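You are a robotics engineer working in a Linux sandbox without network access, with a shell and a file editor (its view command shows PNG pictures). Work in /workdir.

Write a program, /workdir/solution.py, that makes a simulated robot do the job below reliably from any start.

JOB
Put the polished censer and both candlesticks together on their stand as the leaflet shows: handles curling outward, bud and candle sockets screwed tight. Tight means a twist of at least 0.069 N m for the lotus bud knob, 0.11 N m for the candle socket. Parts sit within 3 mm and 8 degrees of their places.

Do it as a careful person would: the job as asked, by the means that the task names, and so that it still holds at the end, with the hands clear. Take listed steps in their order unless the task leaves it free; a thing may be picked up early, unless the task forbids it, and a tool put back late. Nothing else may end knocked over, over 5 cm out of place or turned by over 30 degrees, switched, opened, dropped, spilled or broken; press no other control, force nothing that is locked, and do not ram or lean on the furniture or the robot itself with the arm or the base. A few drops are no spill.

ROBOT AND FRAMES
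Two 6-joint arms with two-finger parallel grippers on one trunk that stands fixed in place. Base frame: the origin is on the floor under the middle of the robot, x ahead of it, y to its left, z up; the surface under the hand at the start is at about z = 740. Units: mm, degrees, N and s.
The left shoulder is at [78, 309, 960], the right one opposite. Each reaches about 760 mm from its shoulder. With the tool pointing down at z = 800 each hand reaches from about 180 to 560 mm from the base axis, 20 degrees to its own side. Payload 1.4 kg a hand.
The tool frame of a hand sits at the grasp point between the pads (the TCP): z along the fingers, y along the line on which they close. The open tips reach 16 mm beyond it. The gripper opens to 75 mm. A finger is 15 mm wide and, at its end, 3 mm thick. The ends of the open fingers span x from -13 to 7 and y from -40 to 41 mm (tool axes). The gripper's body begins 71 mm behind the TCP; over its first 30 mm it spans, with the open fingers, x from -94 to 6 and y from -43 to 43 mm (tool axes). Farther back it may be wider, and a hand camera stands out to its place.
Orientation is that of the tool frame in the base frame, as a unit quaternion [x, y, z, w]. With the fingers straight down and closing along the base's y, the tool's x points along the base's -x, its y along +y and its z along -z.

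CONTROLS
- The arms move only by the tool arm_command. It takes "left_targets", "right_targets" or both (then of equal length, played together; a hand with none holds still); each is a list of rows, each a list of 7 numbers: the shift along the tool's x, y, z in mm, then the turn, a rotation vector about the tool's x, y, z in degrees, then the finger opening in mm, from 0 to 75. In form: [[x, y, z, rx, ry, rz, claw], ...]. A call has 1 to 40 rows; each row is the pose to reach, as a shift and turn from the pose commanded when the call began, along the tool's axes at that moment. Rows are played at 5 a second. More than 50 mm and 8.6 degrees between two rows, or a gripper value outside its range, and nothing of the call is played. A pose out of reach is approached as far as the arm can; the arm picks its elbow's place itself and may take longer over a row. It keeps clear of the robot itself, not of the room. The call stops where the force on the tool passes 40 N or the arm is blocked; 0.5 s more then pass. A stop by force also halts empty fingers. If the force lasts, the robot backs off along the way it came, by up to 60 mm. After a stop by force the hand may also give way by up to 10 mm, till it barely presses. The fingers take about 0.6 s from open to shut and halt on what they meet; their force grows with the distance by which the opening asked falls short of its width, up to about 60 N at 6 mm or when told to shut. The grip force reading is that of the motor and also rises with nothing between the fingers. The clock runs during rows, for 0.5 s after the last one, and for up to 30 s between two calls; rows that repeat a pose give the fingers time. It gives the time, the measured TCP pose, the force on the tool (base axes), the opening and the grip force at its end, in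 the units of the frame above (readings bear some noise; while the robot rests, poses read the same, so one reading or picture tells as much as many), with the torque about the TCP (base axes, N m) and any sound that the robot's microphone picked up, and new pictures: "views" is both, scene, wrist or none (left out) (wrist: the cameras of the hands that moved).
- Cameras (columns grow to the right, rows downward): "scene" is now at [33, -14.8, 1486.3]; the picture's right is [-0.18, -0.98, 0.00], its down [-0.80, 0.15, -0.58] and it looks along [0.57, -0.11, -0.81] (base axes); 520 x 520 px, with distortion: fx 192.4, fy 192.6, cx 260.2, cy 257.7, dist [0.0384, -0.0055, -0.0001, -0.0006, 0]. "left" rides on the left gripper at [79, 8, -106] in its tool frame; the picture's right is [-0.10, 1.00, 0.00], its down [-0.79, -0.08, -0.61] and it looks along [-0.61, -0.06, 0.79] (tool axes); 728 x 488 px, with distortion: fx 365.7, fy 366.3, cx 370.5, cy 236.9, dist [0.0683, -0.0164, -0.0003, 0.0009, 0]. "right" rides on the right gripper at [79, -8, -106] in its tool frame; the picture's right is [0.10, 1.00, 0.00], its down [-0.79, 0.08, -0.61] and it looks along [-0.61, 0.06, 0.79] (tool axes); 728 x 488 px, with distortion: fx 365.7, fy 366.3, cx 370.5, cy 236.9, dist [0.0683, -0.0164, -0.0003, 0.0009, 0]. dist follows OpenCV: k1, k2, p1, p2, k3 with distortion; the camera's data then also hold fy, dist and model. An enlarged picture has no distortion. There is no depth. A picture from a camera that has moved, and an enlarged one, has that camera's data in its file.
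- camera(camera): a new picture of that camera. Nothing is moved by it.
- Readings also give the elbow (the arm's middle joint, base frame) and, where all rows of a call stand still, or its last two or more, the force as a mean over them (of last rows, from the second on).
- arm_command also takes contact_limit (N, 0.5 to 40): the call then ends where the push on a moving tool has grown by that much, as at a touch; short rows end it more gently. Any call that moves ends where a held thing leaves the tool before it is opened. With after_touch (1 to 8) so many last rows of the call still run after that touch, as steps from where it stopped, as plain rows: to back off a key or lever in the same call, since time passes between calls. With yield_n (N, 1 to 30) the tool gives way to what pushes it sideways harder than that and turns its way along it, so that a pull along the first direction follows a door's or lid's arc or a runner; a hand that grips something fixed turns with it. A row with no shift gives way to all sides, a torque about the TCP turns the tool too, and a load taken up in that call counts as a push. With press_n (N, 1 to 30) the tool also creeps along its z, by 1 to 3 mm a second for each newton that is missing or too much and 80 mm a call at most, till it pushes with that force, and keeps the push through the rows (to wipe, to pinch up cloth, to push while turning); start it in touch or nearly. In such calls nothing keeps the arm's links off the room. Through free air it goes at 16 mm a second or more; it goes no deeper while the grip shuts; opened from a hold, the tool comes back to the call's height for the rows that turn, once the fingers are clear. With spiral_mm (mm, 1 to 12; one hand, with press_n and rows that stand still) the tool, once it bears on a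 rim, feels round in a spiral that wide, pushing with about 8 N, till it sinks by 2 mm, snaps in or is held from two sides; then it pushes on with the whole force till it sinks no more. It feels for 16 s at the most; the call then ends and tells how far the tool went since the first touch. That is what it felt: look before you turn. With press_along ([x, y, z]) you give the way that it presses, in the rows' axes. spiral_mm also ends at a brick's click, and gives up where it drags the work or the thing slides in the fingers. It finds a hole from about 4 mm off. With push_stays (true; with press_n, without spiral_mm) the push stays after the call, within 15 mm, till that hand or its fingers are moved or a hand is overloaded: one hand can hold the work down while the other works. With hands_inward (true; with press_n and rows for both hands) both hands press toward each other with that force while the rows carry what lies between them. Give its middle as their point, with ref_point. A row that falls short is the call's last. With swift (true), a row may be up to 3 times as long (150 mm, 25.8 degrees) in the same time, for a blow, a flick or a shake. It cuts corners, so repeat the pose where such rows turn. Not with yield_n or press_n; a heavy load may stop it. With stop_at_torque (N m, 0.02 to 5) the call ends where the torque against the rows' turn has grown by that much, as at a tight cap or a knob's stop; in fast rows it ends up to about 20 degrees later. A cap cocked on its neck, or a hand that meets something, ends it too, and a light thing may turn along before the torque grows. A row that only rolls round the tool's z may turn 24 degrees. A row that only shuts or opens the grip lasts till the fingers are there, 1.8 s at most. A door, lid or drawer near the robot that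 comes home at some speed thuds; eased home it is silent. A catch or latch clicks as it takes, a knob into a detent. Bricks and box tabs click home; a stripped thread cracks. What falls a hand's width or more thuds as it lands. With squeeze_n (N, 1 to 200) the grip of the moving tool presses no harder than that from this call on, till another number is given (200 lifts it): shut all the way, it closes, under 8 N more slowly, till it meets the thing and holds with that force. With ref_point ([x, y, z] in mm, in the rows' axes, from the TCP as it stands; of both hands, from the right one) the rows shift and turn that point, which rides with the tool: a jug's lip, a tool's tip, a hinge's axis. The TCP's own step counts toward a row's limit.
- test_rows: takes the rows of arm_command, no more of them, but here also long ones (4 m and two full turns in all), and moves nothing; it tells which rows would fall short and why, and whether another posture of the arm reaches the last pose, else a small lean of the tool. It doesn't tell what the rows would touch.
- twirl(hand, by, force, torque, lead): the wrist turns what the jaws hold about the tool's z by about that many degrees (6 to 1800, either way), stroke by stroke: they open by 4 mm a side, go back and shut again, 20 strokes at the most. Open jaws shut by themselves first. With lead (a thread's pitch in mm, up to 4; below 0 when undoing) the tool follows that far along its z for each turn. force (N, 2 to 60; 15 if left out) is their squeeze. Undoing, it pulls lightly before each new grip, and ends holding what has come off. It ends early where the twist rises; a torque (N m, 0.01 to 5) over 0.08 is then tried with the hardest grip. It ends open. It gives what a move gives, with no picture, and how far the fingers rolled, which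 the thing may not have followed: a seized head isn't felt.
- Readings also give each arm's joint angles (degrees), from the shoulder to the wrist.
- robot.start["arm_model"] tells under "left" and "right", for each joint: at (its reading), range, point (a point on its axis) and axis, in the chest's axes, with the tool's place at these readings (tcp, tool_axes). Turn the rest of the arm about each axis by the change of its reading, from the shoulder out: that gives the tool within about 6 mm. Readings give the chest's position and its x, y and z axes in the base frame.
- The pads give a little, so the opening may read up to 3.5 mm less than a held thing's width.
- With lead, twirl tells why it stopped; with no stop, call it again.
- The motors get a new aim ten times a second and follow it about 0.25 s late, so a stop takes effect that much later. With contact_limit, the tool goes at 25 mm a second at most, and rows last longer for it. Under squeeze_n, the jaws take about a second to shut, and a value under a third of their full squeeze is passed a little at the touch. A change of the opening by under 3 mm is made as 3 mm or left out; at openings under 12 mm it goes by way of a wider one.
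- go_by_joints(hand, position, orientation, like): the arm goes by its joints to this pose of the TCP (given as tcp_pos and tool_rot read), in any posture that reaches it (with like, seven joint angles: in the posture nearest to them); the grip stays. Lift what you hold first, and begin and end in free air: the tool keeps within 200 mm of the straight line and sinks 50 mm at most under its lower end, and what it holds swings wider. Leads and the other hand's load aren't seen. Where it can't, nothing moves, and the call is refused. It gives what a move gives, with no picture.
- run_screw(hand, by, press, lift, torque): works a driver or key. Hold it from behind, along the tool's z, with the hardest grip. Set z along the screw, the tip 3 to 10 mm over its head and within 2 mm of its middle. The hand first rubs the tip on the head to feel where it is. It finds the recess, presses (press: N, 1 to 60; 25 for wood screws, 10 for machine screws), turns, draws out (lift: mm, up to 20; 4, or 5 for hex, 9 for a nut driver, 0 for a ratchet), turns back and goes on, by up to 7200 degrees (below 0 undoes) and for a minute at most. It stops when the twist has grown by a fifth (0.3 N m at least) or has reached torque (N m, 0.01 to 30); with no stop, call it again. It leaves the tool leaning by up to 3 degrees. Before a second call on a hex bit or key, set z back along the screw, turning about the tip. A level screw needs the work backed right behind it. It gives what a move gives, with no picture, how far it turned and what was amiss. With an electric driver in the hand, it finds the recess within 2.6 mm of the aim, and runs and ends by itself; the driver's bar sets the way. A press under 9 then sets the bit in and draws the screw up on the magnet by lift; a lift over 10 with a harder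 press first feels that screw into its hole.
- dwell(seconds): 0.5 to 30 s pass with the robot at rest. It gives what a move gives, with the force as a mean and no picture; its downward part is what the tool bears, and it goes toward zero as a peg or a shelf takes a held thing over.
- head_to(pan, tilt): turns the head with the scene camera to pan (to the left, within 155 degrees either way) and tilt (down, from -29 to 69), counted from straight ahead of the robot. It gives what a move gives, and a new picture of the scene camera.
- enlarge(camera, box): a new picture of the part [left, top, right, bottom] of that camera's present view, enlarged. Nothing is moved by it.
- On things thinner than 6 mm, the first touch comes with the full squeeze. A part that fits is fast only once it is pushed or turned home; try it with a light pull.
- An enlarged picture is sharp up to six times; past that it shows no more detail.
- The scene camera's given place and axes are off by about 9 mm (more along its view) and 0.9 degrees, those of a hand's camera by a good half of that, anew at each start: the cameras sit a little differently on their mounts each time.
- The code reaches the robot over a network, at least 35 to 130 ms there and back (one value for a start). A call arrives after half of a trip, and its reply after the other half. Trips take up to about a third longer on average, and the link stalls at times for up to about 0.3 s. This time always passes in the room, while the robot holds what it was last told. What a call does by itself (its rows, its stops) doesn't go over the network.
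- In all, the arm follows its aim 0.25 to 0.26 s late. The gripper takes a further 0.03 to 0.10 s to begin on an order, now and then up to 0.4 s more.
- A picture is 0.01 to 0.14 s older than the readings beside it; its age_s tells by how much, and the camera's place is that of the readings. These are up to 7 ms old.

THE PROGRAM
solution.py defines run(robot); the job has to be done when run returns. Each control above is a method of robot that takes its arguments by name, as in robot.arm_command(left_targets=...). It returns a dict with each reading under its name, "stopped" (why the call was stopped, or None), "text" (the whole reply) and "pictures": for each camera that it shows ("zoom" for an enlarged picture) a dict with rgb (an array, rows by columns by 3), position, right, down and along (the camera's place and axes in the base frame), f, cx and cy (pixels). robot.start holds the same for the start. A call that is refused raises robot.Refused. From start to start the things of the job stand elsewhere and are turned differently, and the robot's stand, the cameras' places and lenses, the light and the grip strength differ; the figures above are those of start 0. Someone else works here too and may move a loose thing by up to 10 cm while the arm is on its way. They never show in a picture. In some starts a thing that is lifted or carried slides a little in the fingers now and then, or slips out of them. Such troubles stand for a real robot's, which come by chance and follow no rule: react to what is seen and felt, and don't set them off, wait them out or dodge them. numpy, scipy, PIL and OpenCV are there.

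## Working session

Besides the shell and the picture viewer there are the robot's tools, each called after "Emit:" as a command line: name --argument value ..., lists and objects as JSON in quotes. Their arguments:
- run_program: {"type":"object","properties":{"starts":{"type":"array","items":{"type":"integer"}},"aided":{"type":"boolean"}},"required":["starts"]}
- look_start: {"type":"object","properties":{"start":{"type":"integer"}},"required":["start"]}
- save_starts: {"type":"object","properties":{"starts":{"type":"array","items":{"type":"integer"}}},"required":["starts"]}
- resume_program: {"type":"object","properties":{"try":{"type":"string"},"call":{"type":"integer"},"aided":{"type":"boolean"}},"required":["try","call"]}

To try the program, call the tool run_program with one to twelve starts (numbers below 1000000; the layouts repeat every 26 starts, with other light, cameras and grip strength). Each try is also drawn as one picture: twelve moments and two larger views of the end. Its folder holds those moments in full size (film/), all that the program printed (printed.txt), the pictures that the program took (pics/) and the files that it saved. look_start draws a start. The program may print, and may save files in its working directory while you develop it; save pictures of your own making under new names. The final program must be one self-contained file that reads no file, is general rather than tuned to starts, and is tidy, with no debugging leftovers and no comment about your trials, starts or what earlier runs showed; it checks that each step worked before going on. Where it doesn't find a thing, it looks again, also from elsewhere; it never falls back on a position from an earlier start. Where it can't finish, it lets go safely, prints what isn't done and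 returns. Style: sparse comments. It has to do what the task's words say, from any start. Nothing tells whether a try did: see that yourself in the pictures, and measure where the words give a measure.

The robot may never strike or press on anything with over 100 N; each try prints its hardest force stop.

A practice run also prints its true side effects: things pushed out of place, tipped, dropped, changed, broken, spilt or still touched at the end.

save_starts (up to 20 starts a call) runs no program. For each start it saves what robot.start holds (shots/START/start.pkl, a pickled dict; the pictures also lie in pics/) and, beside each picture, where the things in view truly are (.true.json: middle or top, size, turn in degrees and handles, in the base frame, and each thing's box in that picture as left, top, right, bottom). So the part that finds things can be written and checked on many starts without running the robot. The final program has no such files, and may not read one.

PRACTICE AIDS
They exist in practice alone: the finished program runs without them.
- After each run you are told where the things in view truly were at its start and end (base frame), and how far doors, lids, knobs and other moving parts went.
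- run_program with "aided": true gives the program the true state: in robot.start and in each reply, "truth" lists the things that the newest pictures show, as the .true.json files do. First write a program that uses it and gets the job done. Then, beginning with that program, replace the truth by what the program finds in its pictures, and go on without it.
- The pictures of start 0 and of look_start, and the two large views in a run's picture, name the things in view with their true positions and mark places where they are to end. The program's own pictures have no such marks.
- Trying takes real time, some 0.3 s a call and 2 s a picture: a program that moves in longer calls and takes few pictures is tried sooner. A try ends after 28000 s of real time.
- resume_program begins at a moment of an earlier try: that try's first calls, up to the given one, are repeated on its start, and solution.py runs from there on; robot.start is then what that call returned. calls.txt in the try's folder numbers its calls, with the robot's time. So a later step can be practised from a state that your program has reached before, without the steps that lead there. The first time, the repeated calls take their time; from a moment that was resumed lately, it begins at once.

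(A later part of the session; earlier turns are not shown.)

```bash
cd /workdir; ls; ls src dev runs 2>/dev/null | head -150; wc -l src/*
```

```text
build.py
dev
mont.py
pics
runs
shots
solution.py
src
start0
v
dev:
__pycache__
ac.py
armfit.py
armfit2.py
armfit3.py
ba.out
ba.py
calcams.pkl
calcams.py
campose.py
cams.pkl
chaos.json
chk.py
dbg.py
ed.py
finger.json
fingerfit.py
geom.json
hand.py
hooks.py
ins.py
kin.py
layouts.py
lg.sh
models.py
mosaic.py
mosaics.pkl
plays.py
plot.py
replay.py
show.py
sol.py
st.py
survey_fit.py
t_22.py
t_28.py
t_7.py
t_across.py
t_back.py
t_back2.py
t_body.py
t_c.py
t_cal.py
t_cliff.py
t_d.py
t_drift.py
t_drift2.py
t_ear.py
t_ear2.py
t_fall.py
t_fall2.py
t_far.py
t_find.py
t_flat.py
t_fr.py
t_fr2.py
t_h.py
t_held.py
t_hv.py
t_hv2.py
t_hv3.py
t_hv4.py
t_hyst.py
t_leaf.py
t_lie.py
t_lie2.py
t_low.py
t_mask.py
t_meet.py
t_peg.py
t_pl.py
t_plate.py
t_plate2.py
t_plate3.py
t_plate4.py
t_plate5.py
t_probe.py
t_reach.py
t_reh.py
t_route.py
t_s2.py
t_seats.py
t_slip.py
t_stable.py
t_stand.py
t_vp.py
t_watch.py
twists.py
views.pkl
vis.py
x1.py
x10.py
x2.py
x3.py
x4.py
x5.py
x6.py
x7.py
x8.py
x9.py

runs:
002_start0
004_start1
005_start1
006_start1
007_start2
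008_start2
009_start2
010_start2
011_start2
012_start2
013_start4
014_start15
015_start11
016_start0
016_start10
016_start12
016_start14
016_start3
016_start5
016_start7
016_start9
017_start10
017_start14
017_start3
017_start9
018_start3
019_start3
019_start9
020_start9
021_start9
022_start14
023_start10
023_start14
023_start3
023_start9
024_start14
024_start9
025_start14
025_start9
026_start9
027_start9
028_start9
029_start9
030_start9
031_start9
032_start9
033_start11
    97 src/a_base.py
   230 src/b_shapes.py
   335 src/c_vision.py
   242 src/d_arm.py
   435 src/e_world.py
   340 src/f_plan.py
   255 src/g_job.py
    96 src/h_run.py
  2030 total
```

```bash
cd /workdir; cat src/a_base.py src/b_shapes.py
```

```text
"""Assembles the brass censer set on its stand in the leaflet's order.

The scene camera maps the table; outlines of the known parts are fitted to the hand cameras' pictures,
which calibrates the arms and guides each part to its seat. Units: mm, degrees.
"""
from collections import Counter, namedtuple
from contextlib import suppress
from copy import copy
from functools import cache
from itertools import product

import cv2
import numpy as np
from scipy.linalg import block_diag
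from scipy.optimize import linear_sum_assignment
from scipy.spatial import cKDTree
from scipy.spatial.transform import Rotation

TABLE = 740.0
SIDE = {'left': 1, 'right': -1}
inv, norm = np.linalg.inv, np.linalg.norm


class Trouble(Exception):
    """A step did not work out as planned."""


# ---------------------------------------------------------------- poses

def turn(i, j, angle):
    a = np.radians(angle)
    T = np.zeros(np.shape(a) + (4, 4)) + np.eye(4)
    T[..., i, i] = T[..., j, j] = np.cos(a)
    T[..., j, i], T[..., i, j] = np.sin(a), -np.sin(a)
    return T


def rx(angle):
    return turn(1, 2, angle)


def ry(angle):
    return turn(2, 0, angle)


def rz(angle):
    return turn(0, 1, angle)


def shift(x=0, y=0, z=0):
    T = np.zeros(np.broadcast(x, y, z).shape + (4, 4)) + np.eye(4)
    T[..., 0, 3], T[..., 1, 3], T[..., 2, 3] = x, y, z
    return T


def pose(position, rotation):
    T = shift(*position)
    T[:3, :3] = rotation.as_matrix()
    return T


def apply(T, X):
    return X @ np.swapaxes(T[..., :3, :3], -1, -2) + (T[..., None, :3, 3] if T.ndim > 2 else T[:3, 3])


def nudge(T, d, about=None):
    """T shifted by d[:3] and turned by the rotation vector d[3:] about a point, its own origin by default."""
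    about = T[:3, 3] if about is None else about
    return pose(about + d[:3], Rotation.from_rotvec(d[3:], degrees=True)) @ shift(*-about) @ T


def between(A, B):
    """The nudge that takes A to B."""
    R = Rotation.from_matrix(B[..., :3, :3] @ np.swapaxes(A[..., :3, :3], -1, -2))
    return np.concatenate([(B - A)[..., :3, 3], R.as_rotvec(degrees=True)], -1)


def spread(sigma, axes=np.eye(4)):
    """Covariance of a nudge whose deviations are given along the axes of a pose."""
    A = block_diag(axes[:3, :3], axes[:3, :3]) * sigma
    return A @ A.T


def unit(v):
    return v / (norm(v, axis=-1, keepdims=True) + 1e-12)


def wrap(angle, period=360):
    return (angle + period / 2) % period - period / 2


def yaw(T):
    return np.degrees(np.arctan2(-T[..., 0, 1], T[..., 1, 1]))


def tilt(T):
    return np.degrees(np.arccos(np.clip(T[..., 2, 2], -1, 1)))
# ---------------------------------------------------------------- shapes

def lathe(profile, x=0, y=0):
    n = 48 if max(r for r, _ in profile) > 13 else 28
    a = np.arange(n) * 2 * np.pi / n
    return np.array([np.c_[x + r * np.cos(a), y + r * np.sin(a), np.full(n, z)] for r, z in profile])


def boxes(rings):
    return np.array([[[x1, y0, z], [x1, y1, z], [x0, y1, z], [x0, y0, z]] for x0, x1, y0, y1, z in rings], float)


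def slab(profile, x=0):
    return boxes([(x - a, x + a, -b, b, z) for a, b, z in profile])


def plate(profile, half):
    return boxes([(x0, x1, -half, half, z) for x0, x1, z in profile])


class Shape:
    """A solid made of lofts (stacks of rings); a loft that runs downward is a hole."""

    def __init__(self, lofts, colour='brass', steel=(), step=1.2, cell=.5, crease=33):
        self.solids = [L for L in lofts if L[-1, 0, 2] > L[0, 0, 2]]
        self.colour, self.cell = colour, cell
        self.corners = np.concatenate([L.reshape(-1, 3) for L in self.solids])
        self.lo, self.hi = self.corners.min(0), self.corners.max(0)
        self.mid = (self.lo + self.hi) / 2
        self.radius = norm(self.corners - self.mid, axis=1).max()
        self._sample_edges(lofts, steel, step, crease)
        self._fill(lofts)
        self._sample_skin()

    def _sample_edges(self, lofts, steel, step, crease):
        rows, tinted = [], []
        for i, L in enumerate(lofts):
            hole, ahead = L[-1, 0, 2] < L[0, 0, 2], np.roll(L, -1, 1)
            faces = unit(np.cross(ahead[:-1] - L[1:], ahead[1:] - L[:-1]))
            up = np.zeros_like(faces[:1]) + [0, 0, 1]
            capped = np.concatenate([up if hole else -up, faces, up])
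            rings = np.stack([L, ahead, capped[:-1], capped[1:]], 2).reshape(-1, 4, 3)
            seams = np.stack([L[:-1], L[1:], faces, np.roll(faces, 1, 1)], 2).reshape(-1, 4, 3)
            rows += [rings, seams]
            tinted += [not hole and i not in steel] * (len(rings) + len(seams))
        E = np.concatenate(rows)
        length = norm(E[:, 1] - E[:, 0], axis=1)
        n = np.maximum(1, np.round(length / step)).astype(int)
        i = np.repeat(np.arange(len(E)), n)
        t = (np.arange(len(i)) - np.repeat(np.cumsum(n) - n, n) + .5) / n[i]
        self.points = E[i, 0] + (E[i, 1] - E[i, 0]) * t[:, None]
        self.tangent, self.face_a, self.face_b = unit(E[i, 1] - E[i, 0]), E[i, 2], E[i, 3]
        self.length, self.tinted = (length / n)[i], np.array(tinted)[i]
        self.sharp = (self.face_a * self.face_b).sum(1) < np.cos(np.radians(crease))

    def _fill(self, lofts):
        self.origin = self.lo - 2 * self.cell
        grid = np.zeros(np.ceil((self.hi - self.lo) / self.cell).astype(int)[::-1] + 5, np.uint8)
        for L in lofts:
            hole = L[-1, 0, 2] < L[0, 0, 2]
            L = L[::-1] if hole else L
            z, inset = L[:, 0, 2], (-1 if hole else .8) * self.cell
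            for k, layer in enumerate(grid):
                h = self.origin[2] + k * self.cell
                if z[0] + inset <= h <= z[-1] - inset:
                    u = np.interp(h, z, np.arange(len(z)))
                    j = min(int(u), len(z) - 2)
                    ring = (L[j] + (L[j + 1] - L[j]) * (u - j) - self.origin)[:, :2] / self.cell
                    cv2.fillPoly(layer, [np.round(ring * 16).astype(np.int32)], int(not hole), shift=4)
        self.grid = np.array([cv2.erode(layer, np.ones((3, 3))) for layer in grid], bool)

    def _sample_skin(self):
        padded = np.pad(self.grid, 1)
        inner = np.logical_and.reduce([np.roll(padded, s, a) for s in (-1, 1) for a in range(3)])[1:-1, 1:-1, 1:-1]
        X = np.r_[self.points, np.argwhere(self.grid & ~inner)[:, ::-1] * self.cell + self.origin]
        self.skin, self.rough = (X[np.unique(np.floor(X / d), axis=0, return_index=True)[1]]
                                 for d in (max(3, 2 * self.cell), 9))

    def around(self, X, radius):
        """The shape with only those of its edges that lie near a point."""
        part, near = copy(self), norm(self.points - X, axis=1) < radius
        for name in 'points', 'tangent', 'face_a', 'face_b', 'length', 'tinted', 'sharp':
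            setattr(part, name, getattr(self, name)[near])
        return part

    def hides(self, T, X, eye):
        """Which of the points X the shape, standing at T, hides from the eye."""
        X = (X - T[:3, 3]) @ T[:3, :3]
        ray = (eye - T[:3, 3]) @ T[:3, :3] - X
        far = norm(ray, axis=1)
        ray = ray / far[:, None] + 1e-9
        a, b = (self.lo - X) / ray, (self.hi - X) / ray
        t0 = np.maximum(np.minimum(a, b).max(1), 2.4 * self.cell)
        t1 = np.minimum(np.maximum(a, b).min(1), far)
        hidden = t1 > t0
        t = t0[hidden, None] + (t1 - t0)[hidden, None] * np.linspace(0, 1, 48) ** 1.3
        at = (X[hidden, None] + ray[hidden, None] * t[..., None] - self.origin) / self.cell + .5
        at = np.clip(at.astype(np.int32), 0, np.array(self.grid.shape[::-1]) - 1)
        hidden[hidden] = self.grid[at[..., 2], at[..., 1], at[..., 0]].any(1)
        return hidden


LEGS = [(x, y) for x in (-21, 21) for y in (-14, 14)]
EAR, PEG, RECESS, HOLES = 44, 12.3, 115, (-28, 28)
SHAPES = {
    'stand': Shape([slab([(155, 48, 0), (155, 48, 25)]), slab([(36.6, 26.6, 25), (36.6, 26.6, 19)])]
                   + [lathe([(26.7, 25), (26.7, 19)], x) for x in (-RECESS, RECESS)], 'wood', step=2.5, cell=1),
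    'block': Shape([slab([(60, 35, 0), (60, 35, 22)])] + [slab([(3.4, 3.4, 22), (3.4, 3.4, 9)], x) for x in HOLES],
                   'wood', step=2, cell=1),
    'leaflet': Shape([boxes([(-211, 211, -91, -80, 0), (-211, 211, 91, 102, 266)])], 'paper', step=6, cell=3),
    'plinth': Shape([slab([(35, 25, 0), (36, 26, 1), (36, 26, 12), (35.4, 25.4, 12.7)]),
                     slab([(33, 24, 12.7), (33, 24, 22)])] + [lathe([(5.15, 22), (5.15, 15)], *p) for p in LEGS]),
    'bowl': Shape([lathe([(14.6, 17.9), (32.7, 28.8), (36.5, 37.8), (36.5, 43.6), (33.9, 51.9), (27.4, 58.1),
                          (27, 68.8)])]
                  + [lathe([(2, 0), (3.9, 1.4), (3.9, 10.6), (7, 21.5), (7, 24)], *p) for p in LEGS]
                  + [slab([(11.9, 7, 36.4), (11.9, 7, 52.7)], x) for x in (-EAR, EAR)]
                  + [lathe([(23.9, 68.8), (23.9, 30)])]
                  + [slab([(3.4, 3.3, 52.7), (3.4, 3.3, 40)], x) for x in (-EAR, EAR)]),
    'lid': Shape([lathe([(21.5, 0), (23.4, 2), (23.4, 6.5)]),
                  lathe([(28, 6), (28, 15), (22, 22), (10, 27), (2.5, 27.7)]),
                  lathe([(2.5, 27.4), (2.5, 35.6), (1.5, 36.6)])], steel=[2]),
    'bud': Shape([lathe([(8.9, 0), (10.7, 4.2), (10.7, 15.3), (7.3, 23.3), (1.2, 31.6)]),
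                  lathe([(2.8, 11), (2.8, 1), (3.8, 0)])], step=.8),
    'handle': Shape([slab([(2, 2, 0), (2.9, 2.9, 1.3), (2.9, 2.9, PEG)]),
                     plate([(-5.7, 10.7, PEG), (-3.9, 7.9, 36.5), (-3.5, 12.9, 42), (-1.6, 15.6, 45.1), (.3, 13.4, 48.2),
                            (1.9, 12.8, 50.8), (3.7, 13.5, 53.7), (5.1, 15.5, 56), (17.5, 17.7, 57.4)], 2.9),
                     plate([(19.2 - 6.4 * np.cos(a), 19.2 + 6.4 * np.cos(a), 50.8 + 6.4 * np.sin(a))
                            for a in np.linspace(-1.4, 1.4, 9)], 3.2)], step=.8, crease=21.5),
    'foot': Shape([lathe([(25, 0), (26, 1), (26, 15), (15, 21), (9, 28.5), (11, 33.3)]),
                   lathe([(3, 33.3), (3, 107.3), (1.8, 108.5)])], steel=[1]),
    'stem': Shape([lathe([(11.5, 0), (11.5, 4), (7, 8), (7.5, 13), (12, 21), (12, 34), (7.5, 42), (7, 47), (11.5, 51),
                          (11.5, 55)]), lathe([(4.8, 55), (3.6, 54), (3.6, 0)])]),
    'dish': Shape([lathe([(22, 0), (28, 4), (28, 13)]), lathe([(26, 13), (26, 4), (20, 3.5)]),
                   lathe([(10, 3.5), (10, 10)]), lathe([(3.6, 10), (3.6, 0)])]),
    'socket': Shape([lathe([(9, 0), (11, 5), (11, 27), (12.5, 30)]), lathe([(8, 30), (8, 15)]),
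                     lathe([(3.3, 11), (3.3, 1), (4.4, 0)])], step=.8),
}
NEEDED = Counter(stand=1, block=1, leaflet=1, plinth=1, bowl=1, lid=1, bud=1, handle=2, foot=2, stem=2, dish=2,
                 socket=2)
ROUND = {'lid', 'bud', 'foot', 'stem', 'dish', 'socket'}
SCREWED = {'bud', 'socket'}
ROLLING = {'bud', 'socket', 'stem'}
FALLEN = {'bud': [ry(90), ry(113)], 'socket': [ry(87), ry(180)], 'stem': [ry(90)], 'bowl': [rx(62), ry(47.5)],
          'handle': [rx(90), rx(-90), ry(68.5), ry(-94)], 'foot': [ry(104), ry(90)]}

# A finger's sections from its root to its tip: z, back x, front x, inner y, outer y.
FINGER = np.array([(-71, -94, 8, 2.5, 28), (-44, -58.9, 7.2, 2.5, 18.4), (-29.7, -42.2, 7.2, .7, 12.5),
                   (-13.1, -28.8, 6.8, 0, 6.2), (14, -9.1, 6.1, 0, 1.9), (16, -4.6, 3.8, 0, .7)])


def finger_loft(side, gap=0, grow=0):
    rings = [[(front + grow, inner - grow, z), (front + grow, outer + grow, z),
              (back - grow, (outer if z > 0 else .7 * outer) + grow, z), (back - grow, inner - grow, z)][::side]
             for z, back, front, inner, outer in FINGER]
    L = (np.array(rings) + [0, gap / 2, 0]) * [1, side, 1]
    L[-1, :, 2] += grow
    return L


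FINGER_SHAPES = {side: Shape([finger_loft(side, grow=.8)], None, step=4, cell=1) for side in (1, -1)}
PALM_SHAPE = Shape([slab([(55, 100, -110), (55, 100, -58)], -42)], None, step=20, cell=4)


class Body:
    """A shape at a pose. With a covariance, a fit may move it; it also follows its base."""

    def __init__(self, shape, T, cov=None, base=None):
        self.shape, self.T, self.cov, self.base = shape, T, cov, base
        self.score = self.seen = self.contrast = 0

    @property
    def centre(self):
        return apply(self.T, self.shape.mid)

    def chain(self):
        """The body and all that it rests on."""
        return [self] + (self.base.chain() if self.base else [])


class Thing(Body):
    def __init__(self, kind, T):
        super().__init__(SHAPES[kind], T)
        self.kind, self.home = kind, kind == 'stand'
        self.lifts, self.turned, self.twists = 0, 0, []

    def sit(self, base, place):
        self.T, self.base, self.place = base.T @ place, base, place
        self.home = self.kind not in SCREWED and any(
            base.kind == STEPS[self.kind][0] and abs(T @ symmetries(self.kind) - place).max((1, 2)).min() < .01
            for T in STEPS[self.kind][1])


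def symmetries(kind):
    return rz(np.arange(0, 360, 15 if kind in ROUND else 360 if kind == 'handle' else 180))


def resting(kind, T, height=TABLE):
    """T, raised or lowered till the shape stands on a level surface."""
    return shift(z=height - apply(T, SHAPES[kind].corners)[:, 2].min()) @ T


# The leaflet's steps: a part, what it goes on, its places there and how deep it sinks into them.
STEPS = {'plinth': ('stand', [shift(z=19)], 6), 'bowl': ('plinth', [shift(z=15)], 7), 'lid': ('bowl', [shift(z=62.8)], 6),
         'bud': ('lid', [shift(z=27.4)], 9.2), 'handle': ('bowl', [rz(a) @ shift(EAR, 0, 52.7 - PEG) for a in (0, 180)], PEG),
         'foot': ('stand', [shift(x, 0, 19) for x in (-RECESS, RECESS)], 6), 'stem': ('foot', [shift(z=33.3)], 75.2),
         'dish': ('foot', [shift(z=88.3)], 20.2), 'socket': ('foot', [shift(z=98.3)], 10.2)}


class Seat(namedtuple('Seat', 'base T depth')):
    @property
    def pose(self):
        return self.base.T @ self.T


def occupant(things, seat):
    return next((t for t in things if t.base is seat.base and norm((t.T - seat.pose)[:3, 3]) < 7), None)


def open_seats(things, kind):
    """The seats that still lack their part, from right to left."""
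    base_kind, places, depth = STEPS[kind]
    seats = [Seat(t, T, depth) for t in things if t.kind == base_kind and t.home for T in places]
    return sorted((s for s in seats if not getattr(occupant(things, s), 'home', False)), key=lambda s: s.pose[1, 3])


def handle_stations(things):
    """Every way in which a handle can stand in the block or in an ear of the bowl."""
    holes = {'block': [shift(x, 0, 22 - PEG) for x in HOLES], 'bowl': STEPS['handle'][1]}
    return [Seat(t, T @ rz(a), PEG) for t in things if t.kind == 'block' or t.home
            for T in holes.get(t.kind, ()) for a in range(0, 360, 90)]
```

```bash
cd /workdir; cat src/c_vision.py
```

```text
# ---------------------------------------------------------------- pictures

def camera_pose(pic):
    return pose(pic['position'], Rotation.from_matrix(np.c_[pic['right'], pic['down'], pic['along']]))


def stitch(pics):
    """One picture out of enlargements that share their viewpoint."""
    f = min(p['f'] for p in pics)
    ends = np.array([(np.array([(0, 0), p['rgb'].shape[1::-1]]) - (p['cx'], p['cy'])) / p['f'] for p in pics])
    lo, hi = ends[:, 0].min(0), ends[:, 1].max(0)
    size, centre = tuple(int(v) for v in (hi - lo) * f), -lo * f
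    total = 0
    for p in pics:
        k = f / p['f']
        ramps = [np.minimum(np.arange(n) + 1, n - np.arange(n)).clip(0, 30) for n in p['rgb'].shape[:2]]
        weight = np.minimum.outer(*ramps)[..., None] ** 2
        place = np.array([[k, 0, centre[0] - k * p['cx']], [0, k, centre[1] - k * p['cy']]])
        total = total + cv2.warpAffine(np.dstack([p['rgb'] * weight, weight]).astype(np.float32), place, size)
    rgb = (total[..., :3] / np.maximum(total[..., 3:], 1e-3)).round().astype(np.uint8)
    return dict(pics[0], rgb=rgb, f=f, cx=centre[0], cy=centre[1])


class View:
    """A picture without distortion and the pose T of its camera."""

    def __init__(self, pic, T=None):
        self.rgb, self.f, self.c = pic['rgb'], pic['f'], np.array([pic['cx'], pic['cy']])
        if 'dist' in pic:
            K, plain = (np.array([[self.f, 0, self.c[0]], [0, fy, self.c[1]], [0, 0, 1]]) for fy in (pic['fy'], self.f))
            self.rgb = cv2.undistort(self.rgb, K, np.array(pic['dist']), None, plain)
        self.T = camera_pose(pic) if T is None else T
        self.size = np.array(self.rgb.shape[1::-1])
        self.valid = cv2.erode(self.rgb.any(2).astype(np.uint8), np.ones((9, 9)), borderValue=0) > 0
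        self._levels, self._masks = {}, None

    def level(self, blur):
        if blur not in self._levels:
            self._levels[blur] = np.log(cv2.GaussianBlur(self.rgb.astype(np.float32), (0, 0), blur) + 25)
        return self._levels[blur]

    def mask(self, colour):
        if self._masks is None:
            L = np.log(cv2.GaussianBlur(self.rgb.astype(np.float32), (0, 0), 1) + 6)
            red, warm = L[..., 0] - L[..., 1], L[..., 1] - L[..., 2]
            blue = (red + warm < -.12) & (warm < 0)
            if blue.mean() > .05:
                red = red - np.clip(np.median(red[blue]) + .15, -.08, .08)
                warm = warm - np.clip(np.median(warm[blue]) + .13, -.08, .08)
            brass = (warm > .28 + .8 * np.maximum(red, 0)) & (red > -.15)
            masks = dict(table=(red + warm < -.13) & (warm < 0), brass=brass, wood=(red > .17) & (warm < .1 + .9 * red))
            masks['paper'] = ~masks['table'] & ~masks['wood'] & (L[..., 1] > 4.3)
            self._masks = {k: cv2.morphologyEx(m.astype(np.uint8), cv2.MORPH_CLOSE, np.ones((3, 3)))
                           for k, m in masks.items()}
        return self._masks[colour]

    def local(self, X):
        return (X - self.T[:3, 3]) @ self.T[:3, :3]

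    def project(self, X):
        X = self.local(X)
        return self.f * X[..., :2] / np.maximum(X[..., 2:], 1) + self.c

    def on_level(self, u, height):
        ray = self.T[:3, :3] @ np.r_[(u - self.c) / self.f, 1]
        return self.T[:3, 3] + ray * (height - self.T[2, 3]) / min(ray[2], -1e-3)

    def paint(self, image, body, origin=0, scale=1, value=1):
        for L in body.shape.solids:
            X = apply(body.T, L)
            if self.local(X)[..., 2].min() > 10:
                u = np.round(((self.project(X) - origin + .5) / scale - .5) * 16).astype(np.int32)
                for j in range(len(L) - 1):
                    cv2.fillConvexPoly(image, cv2.convexHull(u[j:j + 2].reshape(-1, 2)), value, shift=4)
        return image


def read_at(image, u):
    u = u.astype(np.float32).reshape(len(u), -1, 2)
    return cv2.remap(image, u[..., 0], u[..., 1], cv2.INTER_LINEAR, borderMode=cv2.BORDER_REPLICATE)


# ---------------------------------------------------------------- fitting shapes to pictures

Outline = namedtuple('Outline', 'X u normal rim spacing')


def outline(view, body, blockers, most=400, border=0):
    """Points on the body's visible edges, with their pixels and outward normals in the picture."""
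    shape, eye = body.shape, view.T[:3, 3]
    toward = (eye - body.T[:3, 3]) @ body.T[:3, :3] - shape.points
    a, b = (np.einsum('ij,ij->i', face, toward) > 0 for face in (shape.face_a, shape.face_b))
    k = np.flatnonzero((a != b) | (a & shape.sharp))
    X = apply(body.T, shape.points[k])
    u = view.project(X)
    keep = (view.local(X)[:, 2] > 20) & (u > -border).all(1) & (u < view.size - 1 + border).all(1)
    if not border:
        keep[keep] = view.valid[tuple(u[keep].astype(int).T[::-1])]
    stride = 1 + keep.sum() // (2 * most)
    k, X = k[keep][::stride], X[keep][::stride]
    sight = unit(body.centre - eye)
    for other in blockers:
        off = other.centre - eye
        if len(k) and norm(np.cross(off, sight)) < other.shape.radius + shape.radius * 1.3:
            keep = ~other.shape.hides(other.T, X, eye)
            k, X = k[keep], X[keep]
    u, R = view.project(X), .1 * body.T[:3, :3].T
    along = view.project(X + shape.tangent[k] @ R) - u
    normal = unit(along[:, ::-1] * [1, -1])
    outward = view.project(X + (shape.face_a + shape.face_b)[k] @ R) - u
    normal *= np.where((outward * normal).sum(1) < 0, -1, 1)[:, None]
    keep = norm(along, axis=1) * view.local(X)[:, 2] / view.f > .025
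    spacing = norm(along, axis=1) * 10 * shape.length[k] * stride
    return Outline(X[keep], u[keep], normal[keep], ((a != b) & shape.tinted)[k][keep], spacing[keep])


def edges(view, line, reach):
    """Offsets along each normal, and how much each looks like an edge."""
    step = max(1, round(reach / 16))
    d = np.arange(-np.ceil(reach / step) - 2, np.ceil(reach / step) + 3) * step
    aside = line.normal[:, ::-1] * [-1.5 * step, 1.5 * step]
    rays = [read_at(view.level(.8 * step), (line.u + s * aside)[:, None] + line.normal[:, None] * d[:, None])
            for s in (-1, 0, 1)]
    mean = sum(rays) / 3
    slope = norm(mean[:, 2:] - mean[:, :-2], axis=2)
    a, b, c = slope[:, :-2], slope[:, 1:-1], slope[:, 2:]
    peak = (b > a) & (b >= c) & (b > .025)
    clean = np.maximum(b - .7 * norm(rays[2] - rays[0], axis=2)[:, 2:-2], 0) ** 2
    offset = d[2:-2] + peak * step * .5 * (a - c) / np.minimum(a - 2 * b + c, -1e-9)
    return offset, peak * clean / (clean + .06 ** 2)


def pixel_rates(view, line, about):
    X = view.local(line.X)
    g = np.c_[line.normal, -(line.normal * X[:, :2]).sum(1) / X[:, 2]] * view.f / X[:, 2:] @ view.T[:3, :3].T
    return np.c_[g, np.radians(np.cross(line.X - about, g))]


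def fit(view, bodies, others=(), camera=None, reach=(12, 6, 3)):
    """Moves the free bodies, and the camera if it has a covariance, so that the outlines meet the edges."""
    free = [b for b in bodies if b.cov is not None]
    prior = block_diag(*[inv(c) for c in [np.eye(6) * 1e-9 if camera is None else camera] + [b.cov for b in free]])
    total, H = np.zeros(len(prior)), prior
    for px in reach:
        data = {}
        for body in bodies:
            body.score = body.seen = 0
            line = outline(view, body, [*bodies, *others])
            if len(line.u) >= 8:
                J = np.zeros((len(line.u), len(prior)))
                J[:, :6] = -pixel_rates(view, line, view.T[:3, 3])
                for i, mover in enumerate(free, 1):
                    if mover in body.chain():
                        J[:, 6 * i:6 * i + 6] = pixel_rates(view, line, mover.T[:3, 3])
                data[body] = (*edges(view, line, px), J, np.minimum(line.spacing / 60, .1), line)
        if not data:
            break
        offset, strength, J, share = (np.concatenate([row[i] for row in data.values()]) for i in range(4))
        d = np.zeros(len(prior))
        for s in np.geomspace(px / 2, max(px / 6, .6), 8):
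            miss = offset - (J @ d)[:, None]
            p = strength * np.exp(-.5 * (miss / s) ** 2)
            p *= share[:, None] / (p.sum(1, keepdims=True) + .15) / s ** 2
            H = (J.T * p.sum(1)) @ J + prior
            d = d + np.linalg.solve(H, J.T @ (p * miss).sum(1) - prior @ (total + d))
        total += d
        for body, (offset, strength, J, share, line) in data.items():
            hit = (strength * np.exp(-.5 * (offset - (J @ d)[:, None]) ** 2)).max(1)
            body.score, body.seen = np.average(hit, weights=line.spacing), line.spacing.sum()
            body.contrast = body.score
            if body.shape.colour and line.rim.any():
                sides = read_at(view.mask(body.shape.colour), line.u[:, None] + line.normal[:, None] * [[-4], [4]])
                body.contrast = (sides[line.rim] @ [1., -1.]).mean()
        view.T = nudge(view.T, d[:6])
        pivots = {b: b.T[:3, 3] for b in free}
        for body in bodies:
            for mover in body.chain():
                if mover in pivots:
                    body.T = nudge(body.T, d[6:].reshape(-1, 6)[free.index(mover)], pivots[mover])
    return inv(H)


def search(view, bodies, others, cov, about, rng):
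    """The common nudge of the bodies, within its covariance, that lays them best over their colours."""
    lines = {b: outline(view, b, [b, *others], 60, view.f * .2) for b in bodies}
    mean, scatter, info = np.zeros(6), 1.5 * cov, inv(cov)
    for n, blur in ((2500, 6), (800, 5), (500, 3), (400, 2), (400, 2)):
        blur *= view.f / 365
        d = rng.multivariate_normal(mean, scatter, n)
        R = Rotation.from_rotvec(d[:, 3:], degrees=True).as_matrix()
        soft = {c: cv2.GaussianBlur((view.mask(c) * view.valid).astype(np.float32), (0, 0), blur)
                for c in {b.shape.colour for b in bodies}}
        score = -np.einsum('ni,ij,nj->n', d, info, d)
        for body, line in lines.items():
            if line.rim.any():
                u = view.project((line.X[line.rim] - about) @ R.transpose(0, 2, 1) + (about + d[:, :3])[:, None])
                step = line.normal[line.rim] * blur
                gain = read_at(soft[body.shape.colour], u - step) - read_at(soft[body.shape.colour], u + step)
                gain *= ((u > blur * 3) & (u < view.size - blur * 3)).all(2)
                score += gain @ line.spacing[line.rim] * 365 / view.f
        elite = d[np.argsort(-score)[:12]]
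        mean, scatter = elite[0], (elite - elite[0]).T @ (elite - elite[0]) / 24 + scatter * .08
    return mean


# ---------------------------------------------------------------- finding things

def level_cov(lateral, turning):
    return spread([lateral, lateral, .001, .001, .001, turning])


def ways_to_rest(kind):
    upright = [0] if kind in ROUND else np.arange(0, 360 if kind == 'leaflet' else 180, 10)
    ways = [] if kind == 'handle' else [rz(upright)]
    ways += [rz([0] if kind in ROUND and tilt(T) > 170 else np.arange(0, 360, 20)) @ T for T in FALLEN.get(kind, ())]
    return ways


def judge(view, thing, others, woods, blob):
    """Fits a guessed thing and rates it by its edges and by how well it covers its blob."""
    px = view.f / view.local(thing.centre)[2]
    thing.cov = level_cov(8, 12)
    fit(view, [thing], others, reach=np.array([.25, .1, 0, 0]) * px * min(thing.shape.radius, 60) + 3)
    stamp = view.paint(np.zeros_like(blob), thing) * view.valid
    for wood in woods:
        if wood.shape.hides(wood.T, apply(thing.T, thing.shape.rough), view.T[:3, 3]).mean() > .05:
            view.paint(stamp, wood, value=0)
    shared, own, whole = (cv2.countNonZero(m) for m in (stamp & blob, stamp, blob))
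    thing.rating = .5 * thing.score + shared / max(own, 1) * (shared / whole) ** .7
    return thing


def guesses(view, kind, spot, votes, floor):
    """The placings of a kind of thing near a pixel that gather the most votes."""
    shape = SHAPES[kind]
    spot = view.on_level(spot, floor + min(shape.mid[2], 25))
    px = view.f / view.local(spot)[2]
    scale = max(1, round(px * shape.radius / 22))
    half = int(px * shape.radius / scale * 1.15) + 2
    corner = np.round(view.project(spot)) - 2 * half * scale
    place = np.array([[1, 0, -corner[0]], [0, 1, -corner[1]]])
    window = cv2.resize(cv2.warpAffine(votes, place, (4 * half * scale,) * 2), (4 * half,) * 2,
                        interpolation=cv2.INTER_AREA)
    for way in ways_to_rest(kind):
        found = []
        for R in way:
            thing = Thing(kind, resting(kind, R @ shift(*-shape.mid), floor))
            thing.T = shift(*(view.on_level(view.project(spot), thing.centre[2]) - thing.centre)) @ thing.T
            stamp = view.paint(np.zeros((2 * half,) * 2, np.float32), thing, corner + half * scale, scale)
            _, gain, _, at = cv2.minMaxLoc(cv2.matchTemplate(window, stamp, cv2.TM_CCORR))
            u = view.project(thing.centre) + (np.array(at) - half) * scale
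            thing.T = shift(*(view.on_level(u, thing.centre[2]) - thing.centre)) @ thing.T
            found.append((gain * scale ** 2, thing))
        yield from sorted(found, key=lambda pair: -pair[0])[:4]


def find(view, known, others=()):
    """Things that the picture shows and that are missing from the known ones."""
    blue = cv2.morphologyEx(view.mask('table'), cv2.MORPH_OPEN, np.ones((15, 15)))
    if not blue.any():
        return []
    top = cv2.fillConvexPoly(np.zeros_like(blue), cv2.convexHull(cv2.findNonZero(blue)), 1)
    have = list(known)
    for colour in 'paper', 'wood':
        have += lying_about(view, have, others, colour, top)
    for least in .62, .62:
        have += seated(view, have, others, least)
        have += lying_about(view, have, others, 'brass', top)
    have += seated(view, have, others, .42)
    return have[len(known):]


def floor_at(X, woods, border=0):
    """The height of the table, or of the wooden thing that stands on it, under a point."""
    return TABLE + max([w.shape.hi[2] for w in woods if (abs(apply(inv(w.T), X)) < w.shape.hi + border)[:2].all()] + [0])


def lying_about(view, known, others, colour, region):
    """Missing things of one colour that rest on a level surface within a region of the picture."""
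    slots = [k for k in (NEEDED - Counter(t.kind for t in known)).elements() if SHAPES[k].colour == colour]
    if not slots:
        return []
    woods = [t for t in known if t.shape.colour == 'wood' and colour == 'brass']
    taken = np.zeros_like(region)
    for body in [*others] + [t for t in known if t.shape.colour in (colour, 'paper')]:
        view.paint(taken, body)
    free = region * view.valid * (1 - cv2.dilate(taken, np.ones((7, 7))))
    mask = view.mask(colour) * free
    against = (free * (1. - mask) * np.where(view.mask('table'), 1, .2)).astype(np.float32)
    mask = cv2.morphologyEx(cv2.morphologyEx(mask, cv2.MORPH_OPEN, np.ones((4, 4))), cv2.MORPH_CLOSE, np.ones((7, 7)))
    n, labels, stats, spots = cv2.connectedComponentsWithStats(mask)
    rows, found = [], []
    for i in range(1, n):
        area, px = stats[i, 4], view.f / view.local(view.on_level(spots[i], TABLE))[2]
        if area > {'brass': 150, 'wood': 2000, 'paper': 8000}[colour] * px ** 2:
            blob = (labels == i).astype(np.uint8)
            floors = {TABLE, floor_at(view.on_level(spots[i], TABLE + 35), woods, 25)}
            options = [(gain, t) for kind, floor in product(set(slots), floors)
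                       for gain, t in guesses(view, kind, spots[i], blob - against, floor)
                       if floor in (floor_at(t.centre, woods, -4), floor_at(t.centre, woods, 6))]
            least = max([.6 * gain for gain, _ in options] + [.2 * area])
            rated = [judge(view, t, [*known, *others], woods, blob) for gain, t in options if gain > least]
            rows.append({t.kind: t for t in sorted(rated, key=lambda t: t.rating)})
    worth = np.array([[max(row[k].rating - .75, 0) ** 2 if k in row else 0 for k in slots] for row in rows])
    for i, j in zip(*linear_sum_assignment(worth, maximize=True)) if rows else ():
        if worth[i, j] and not any(overlap(rows[i][slots[j]], t) for t in known + found if t.kind != 'leaflet'):
            found.append(rows[i][slots[j]])
    return found


def overlap(a, b):
    if norm(a.centre - b.centre) > a.shape.radius + b.shape.radius:
        return False
    inside = [apply(inv(q.T) @ p.T, p.shape.rough) for p, q in ((a, b), (b, a))]
    return any(((X > q.shape.lo + 1) & (X < q.shape.hi - 1)).all(1).mean() > .25 for X, q in zip(inside, (b, a)))


def seated(view, known, others, least):
    """Missing parts that the picture shows on their seats, or in the block."""
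    have = list(known)
    for kind in STEPS:
        for _ in range(NEEDED[kind] - sum(t.kind == kind for t in have)):
            options = []
            for seat in handle_stations(have) if kind == 'handle' else open_seats(have, kind):
                for height in ((0, 4) if kind in SCREWED else (0,)) if not occupant(have, seat) else ():
                    thing = Thing(kind, seat.pose)
                    thing.sit(seat.base, seat.T @ shift(z=height))
                    thing.cov = level_cov(1, 2)
                    fit(view, [thing], [*have, *others], reach=(4, 3))
                    thing.rating = (thing.score + .5 * thing.contrast) * (thing.seen > 60)
                    options.append(thing)
            best = max(options, key=lambda t: t.rating, default=None)
            if best and best.rating > (least if kind in SCREWED else max(least, .55)):
                have.append(best)
    return have[len(known):]
```

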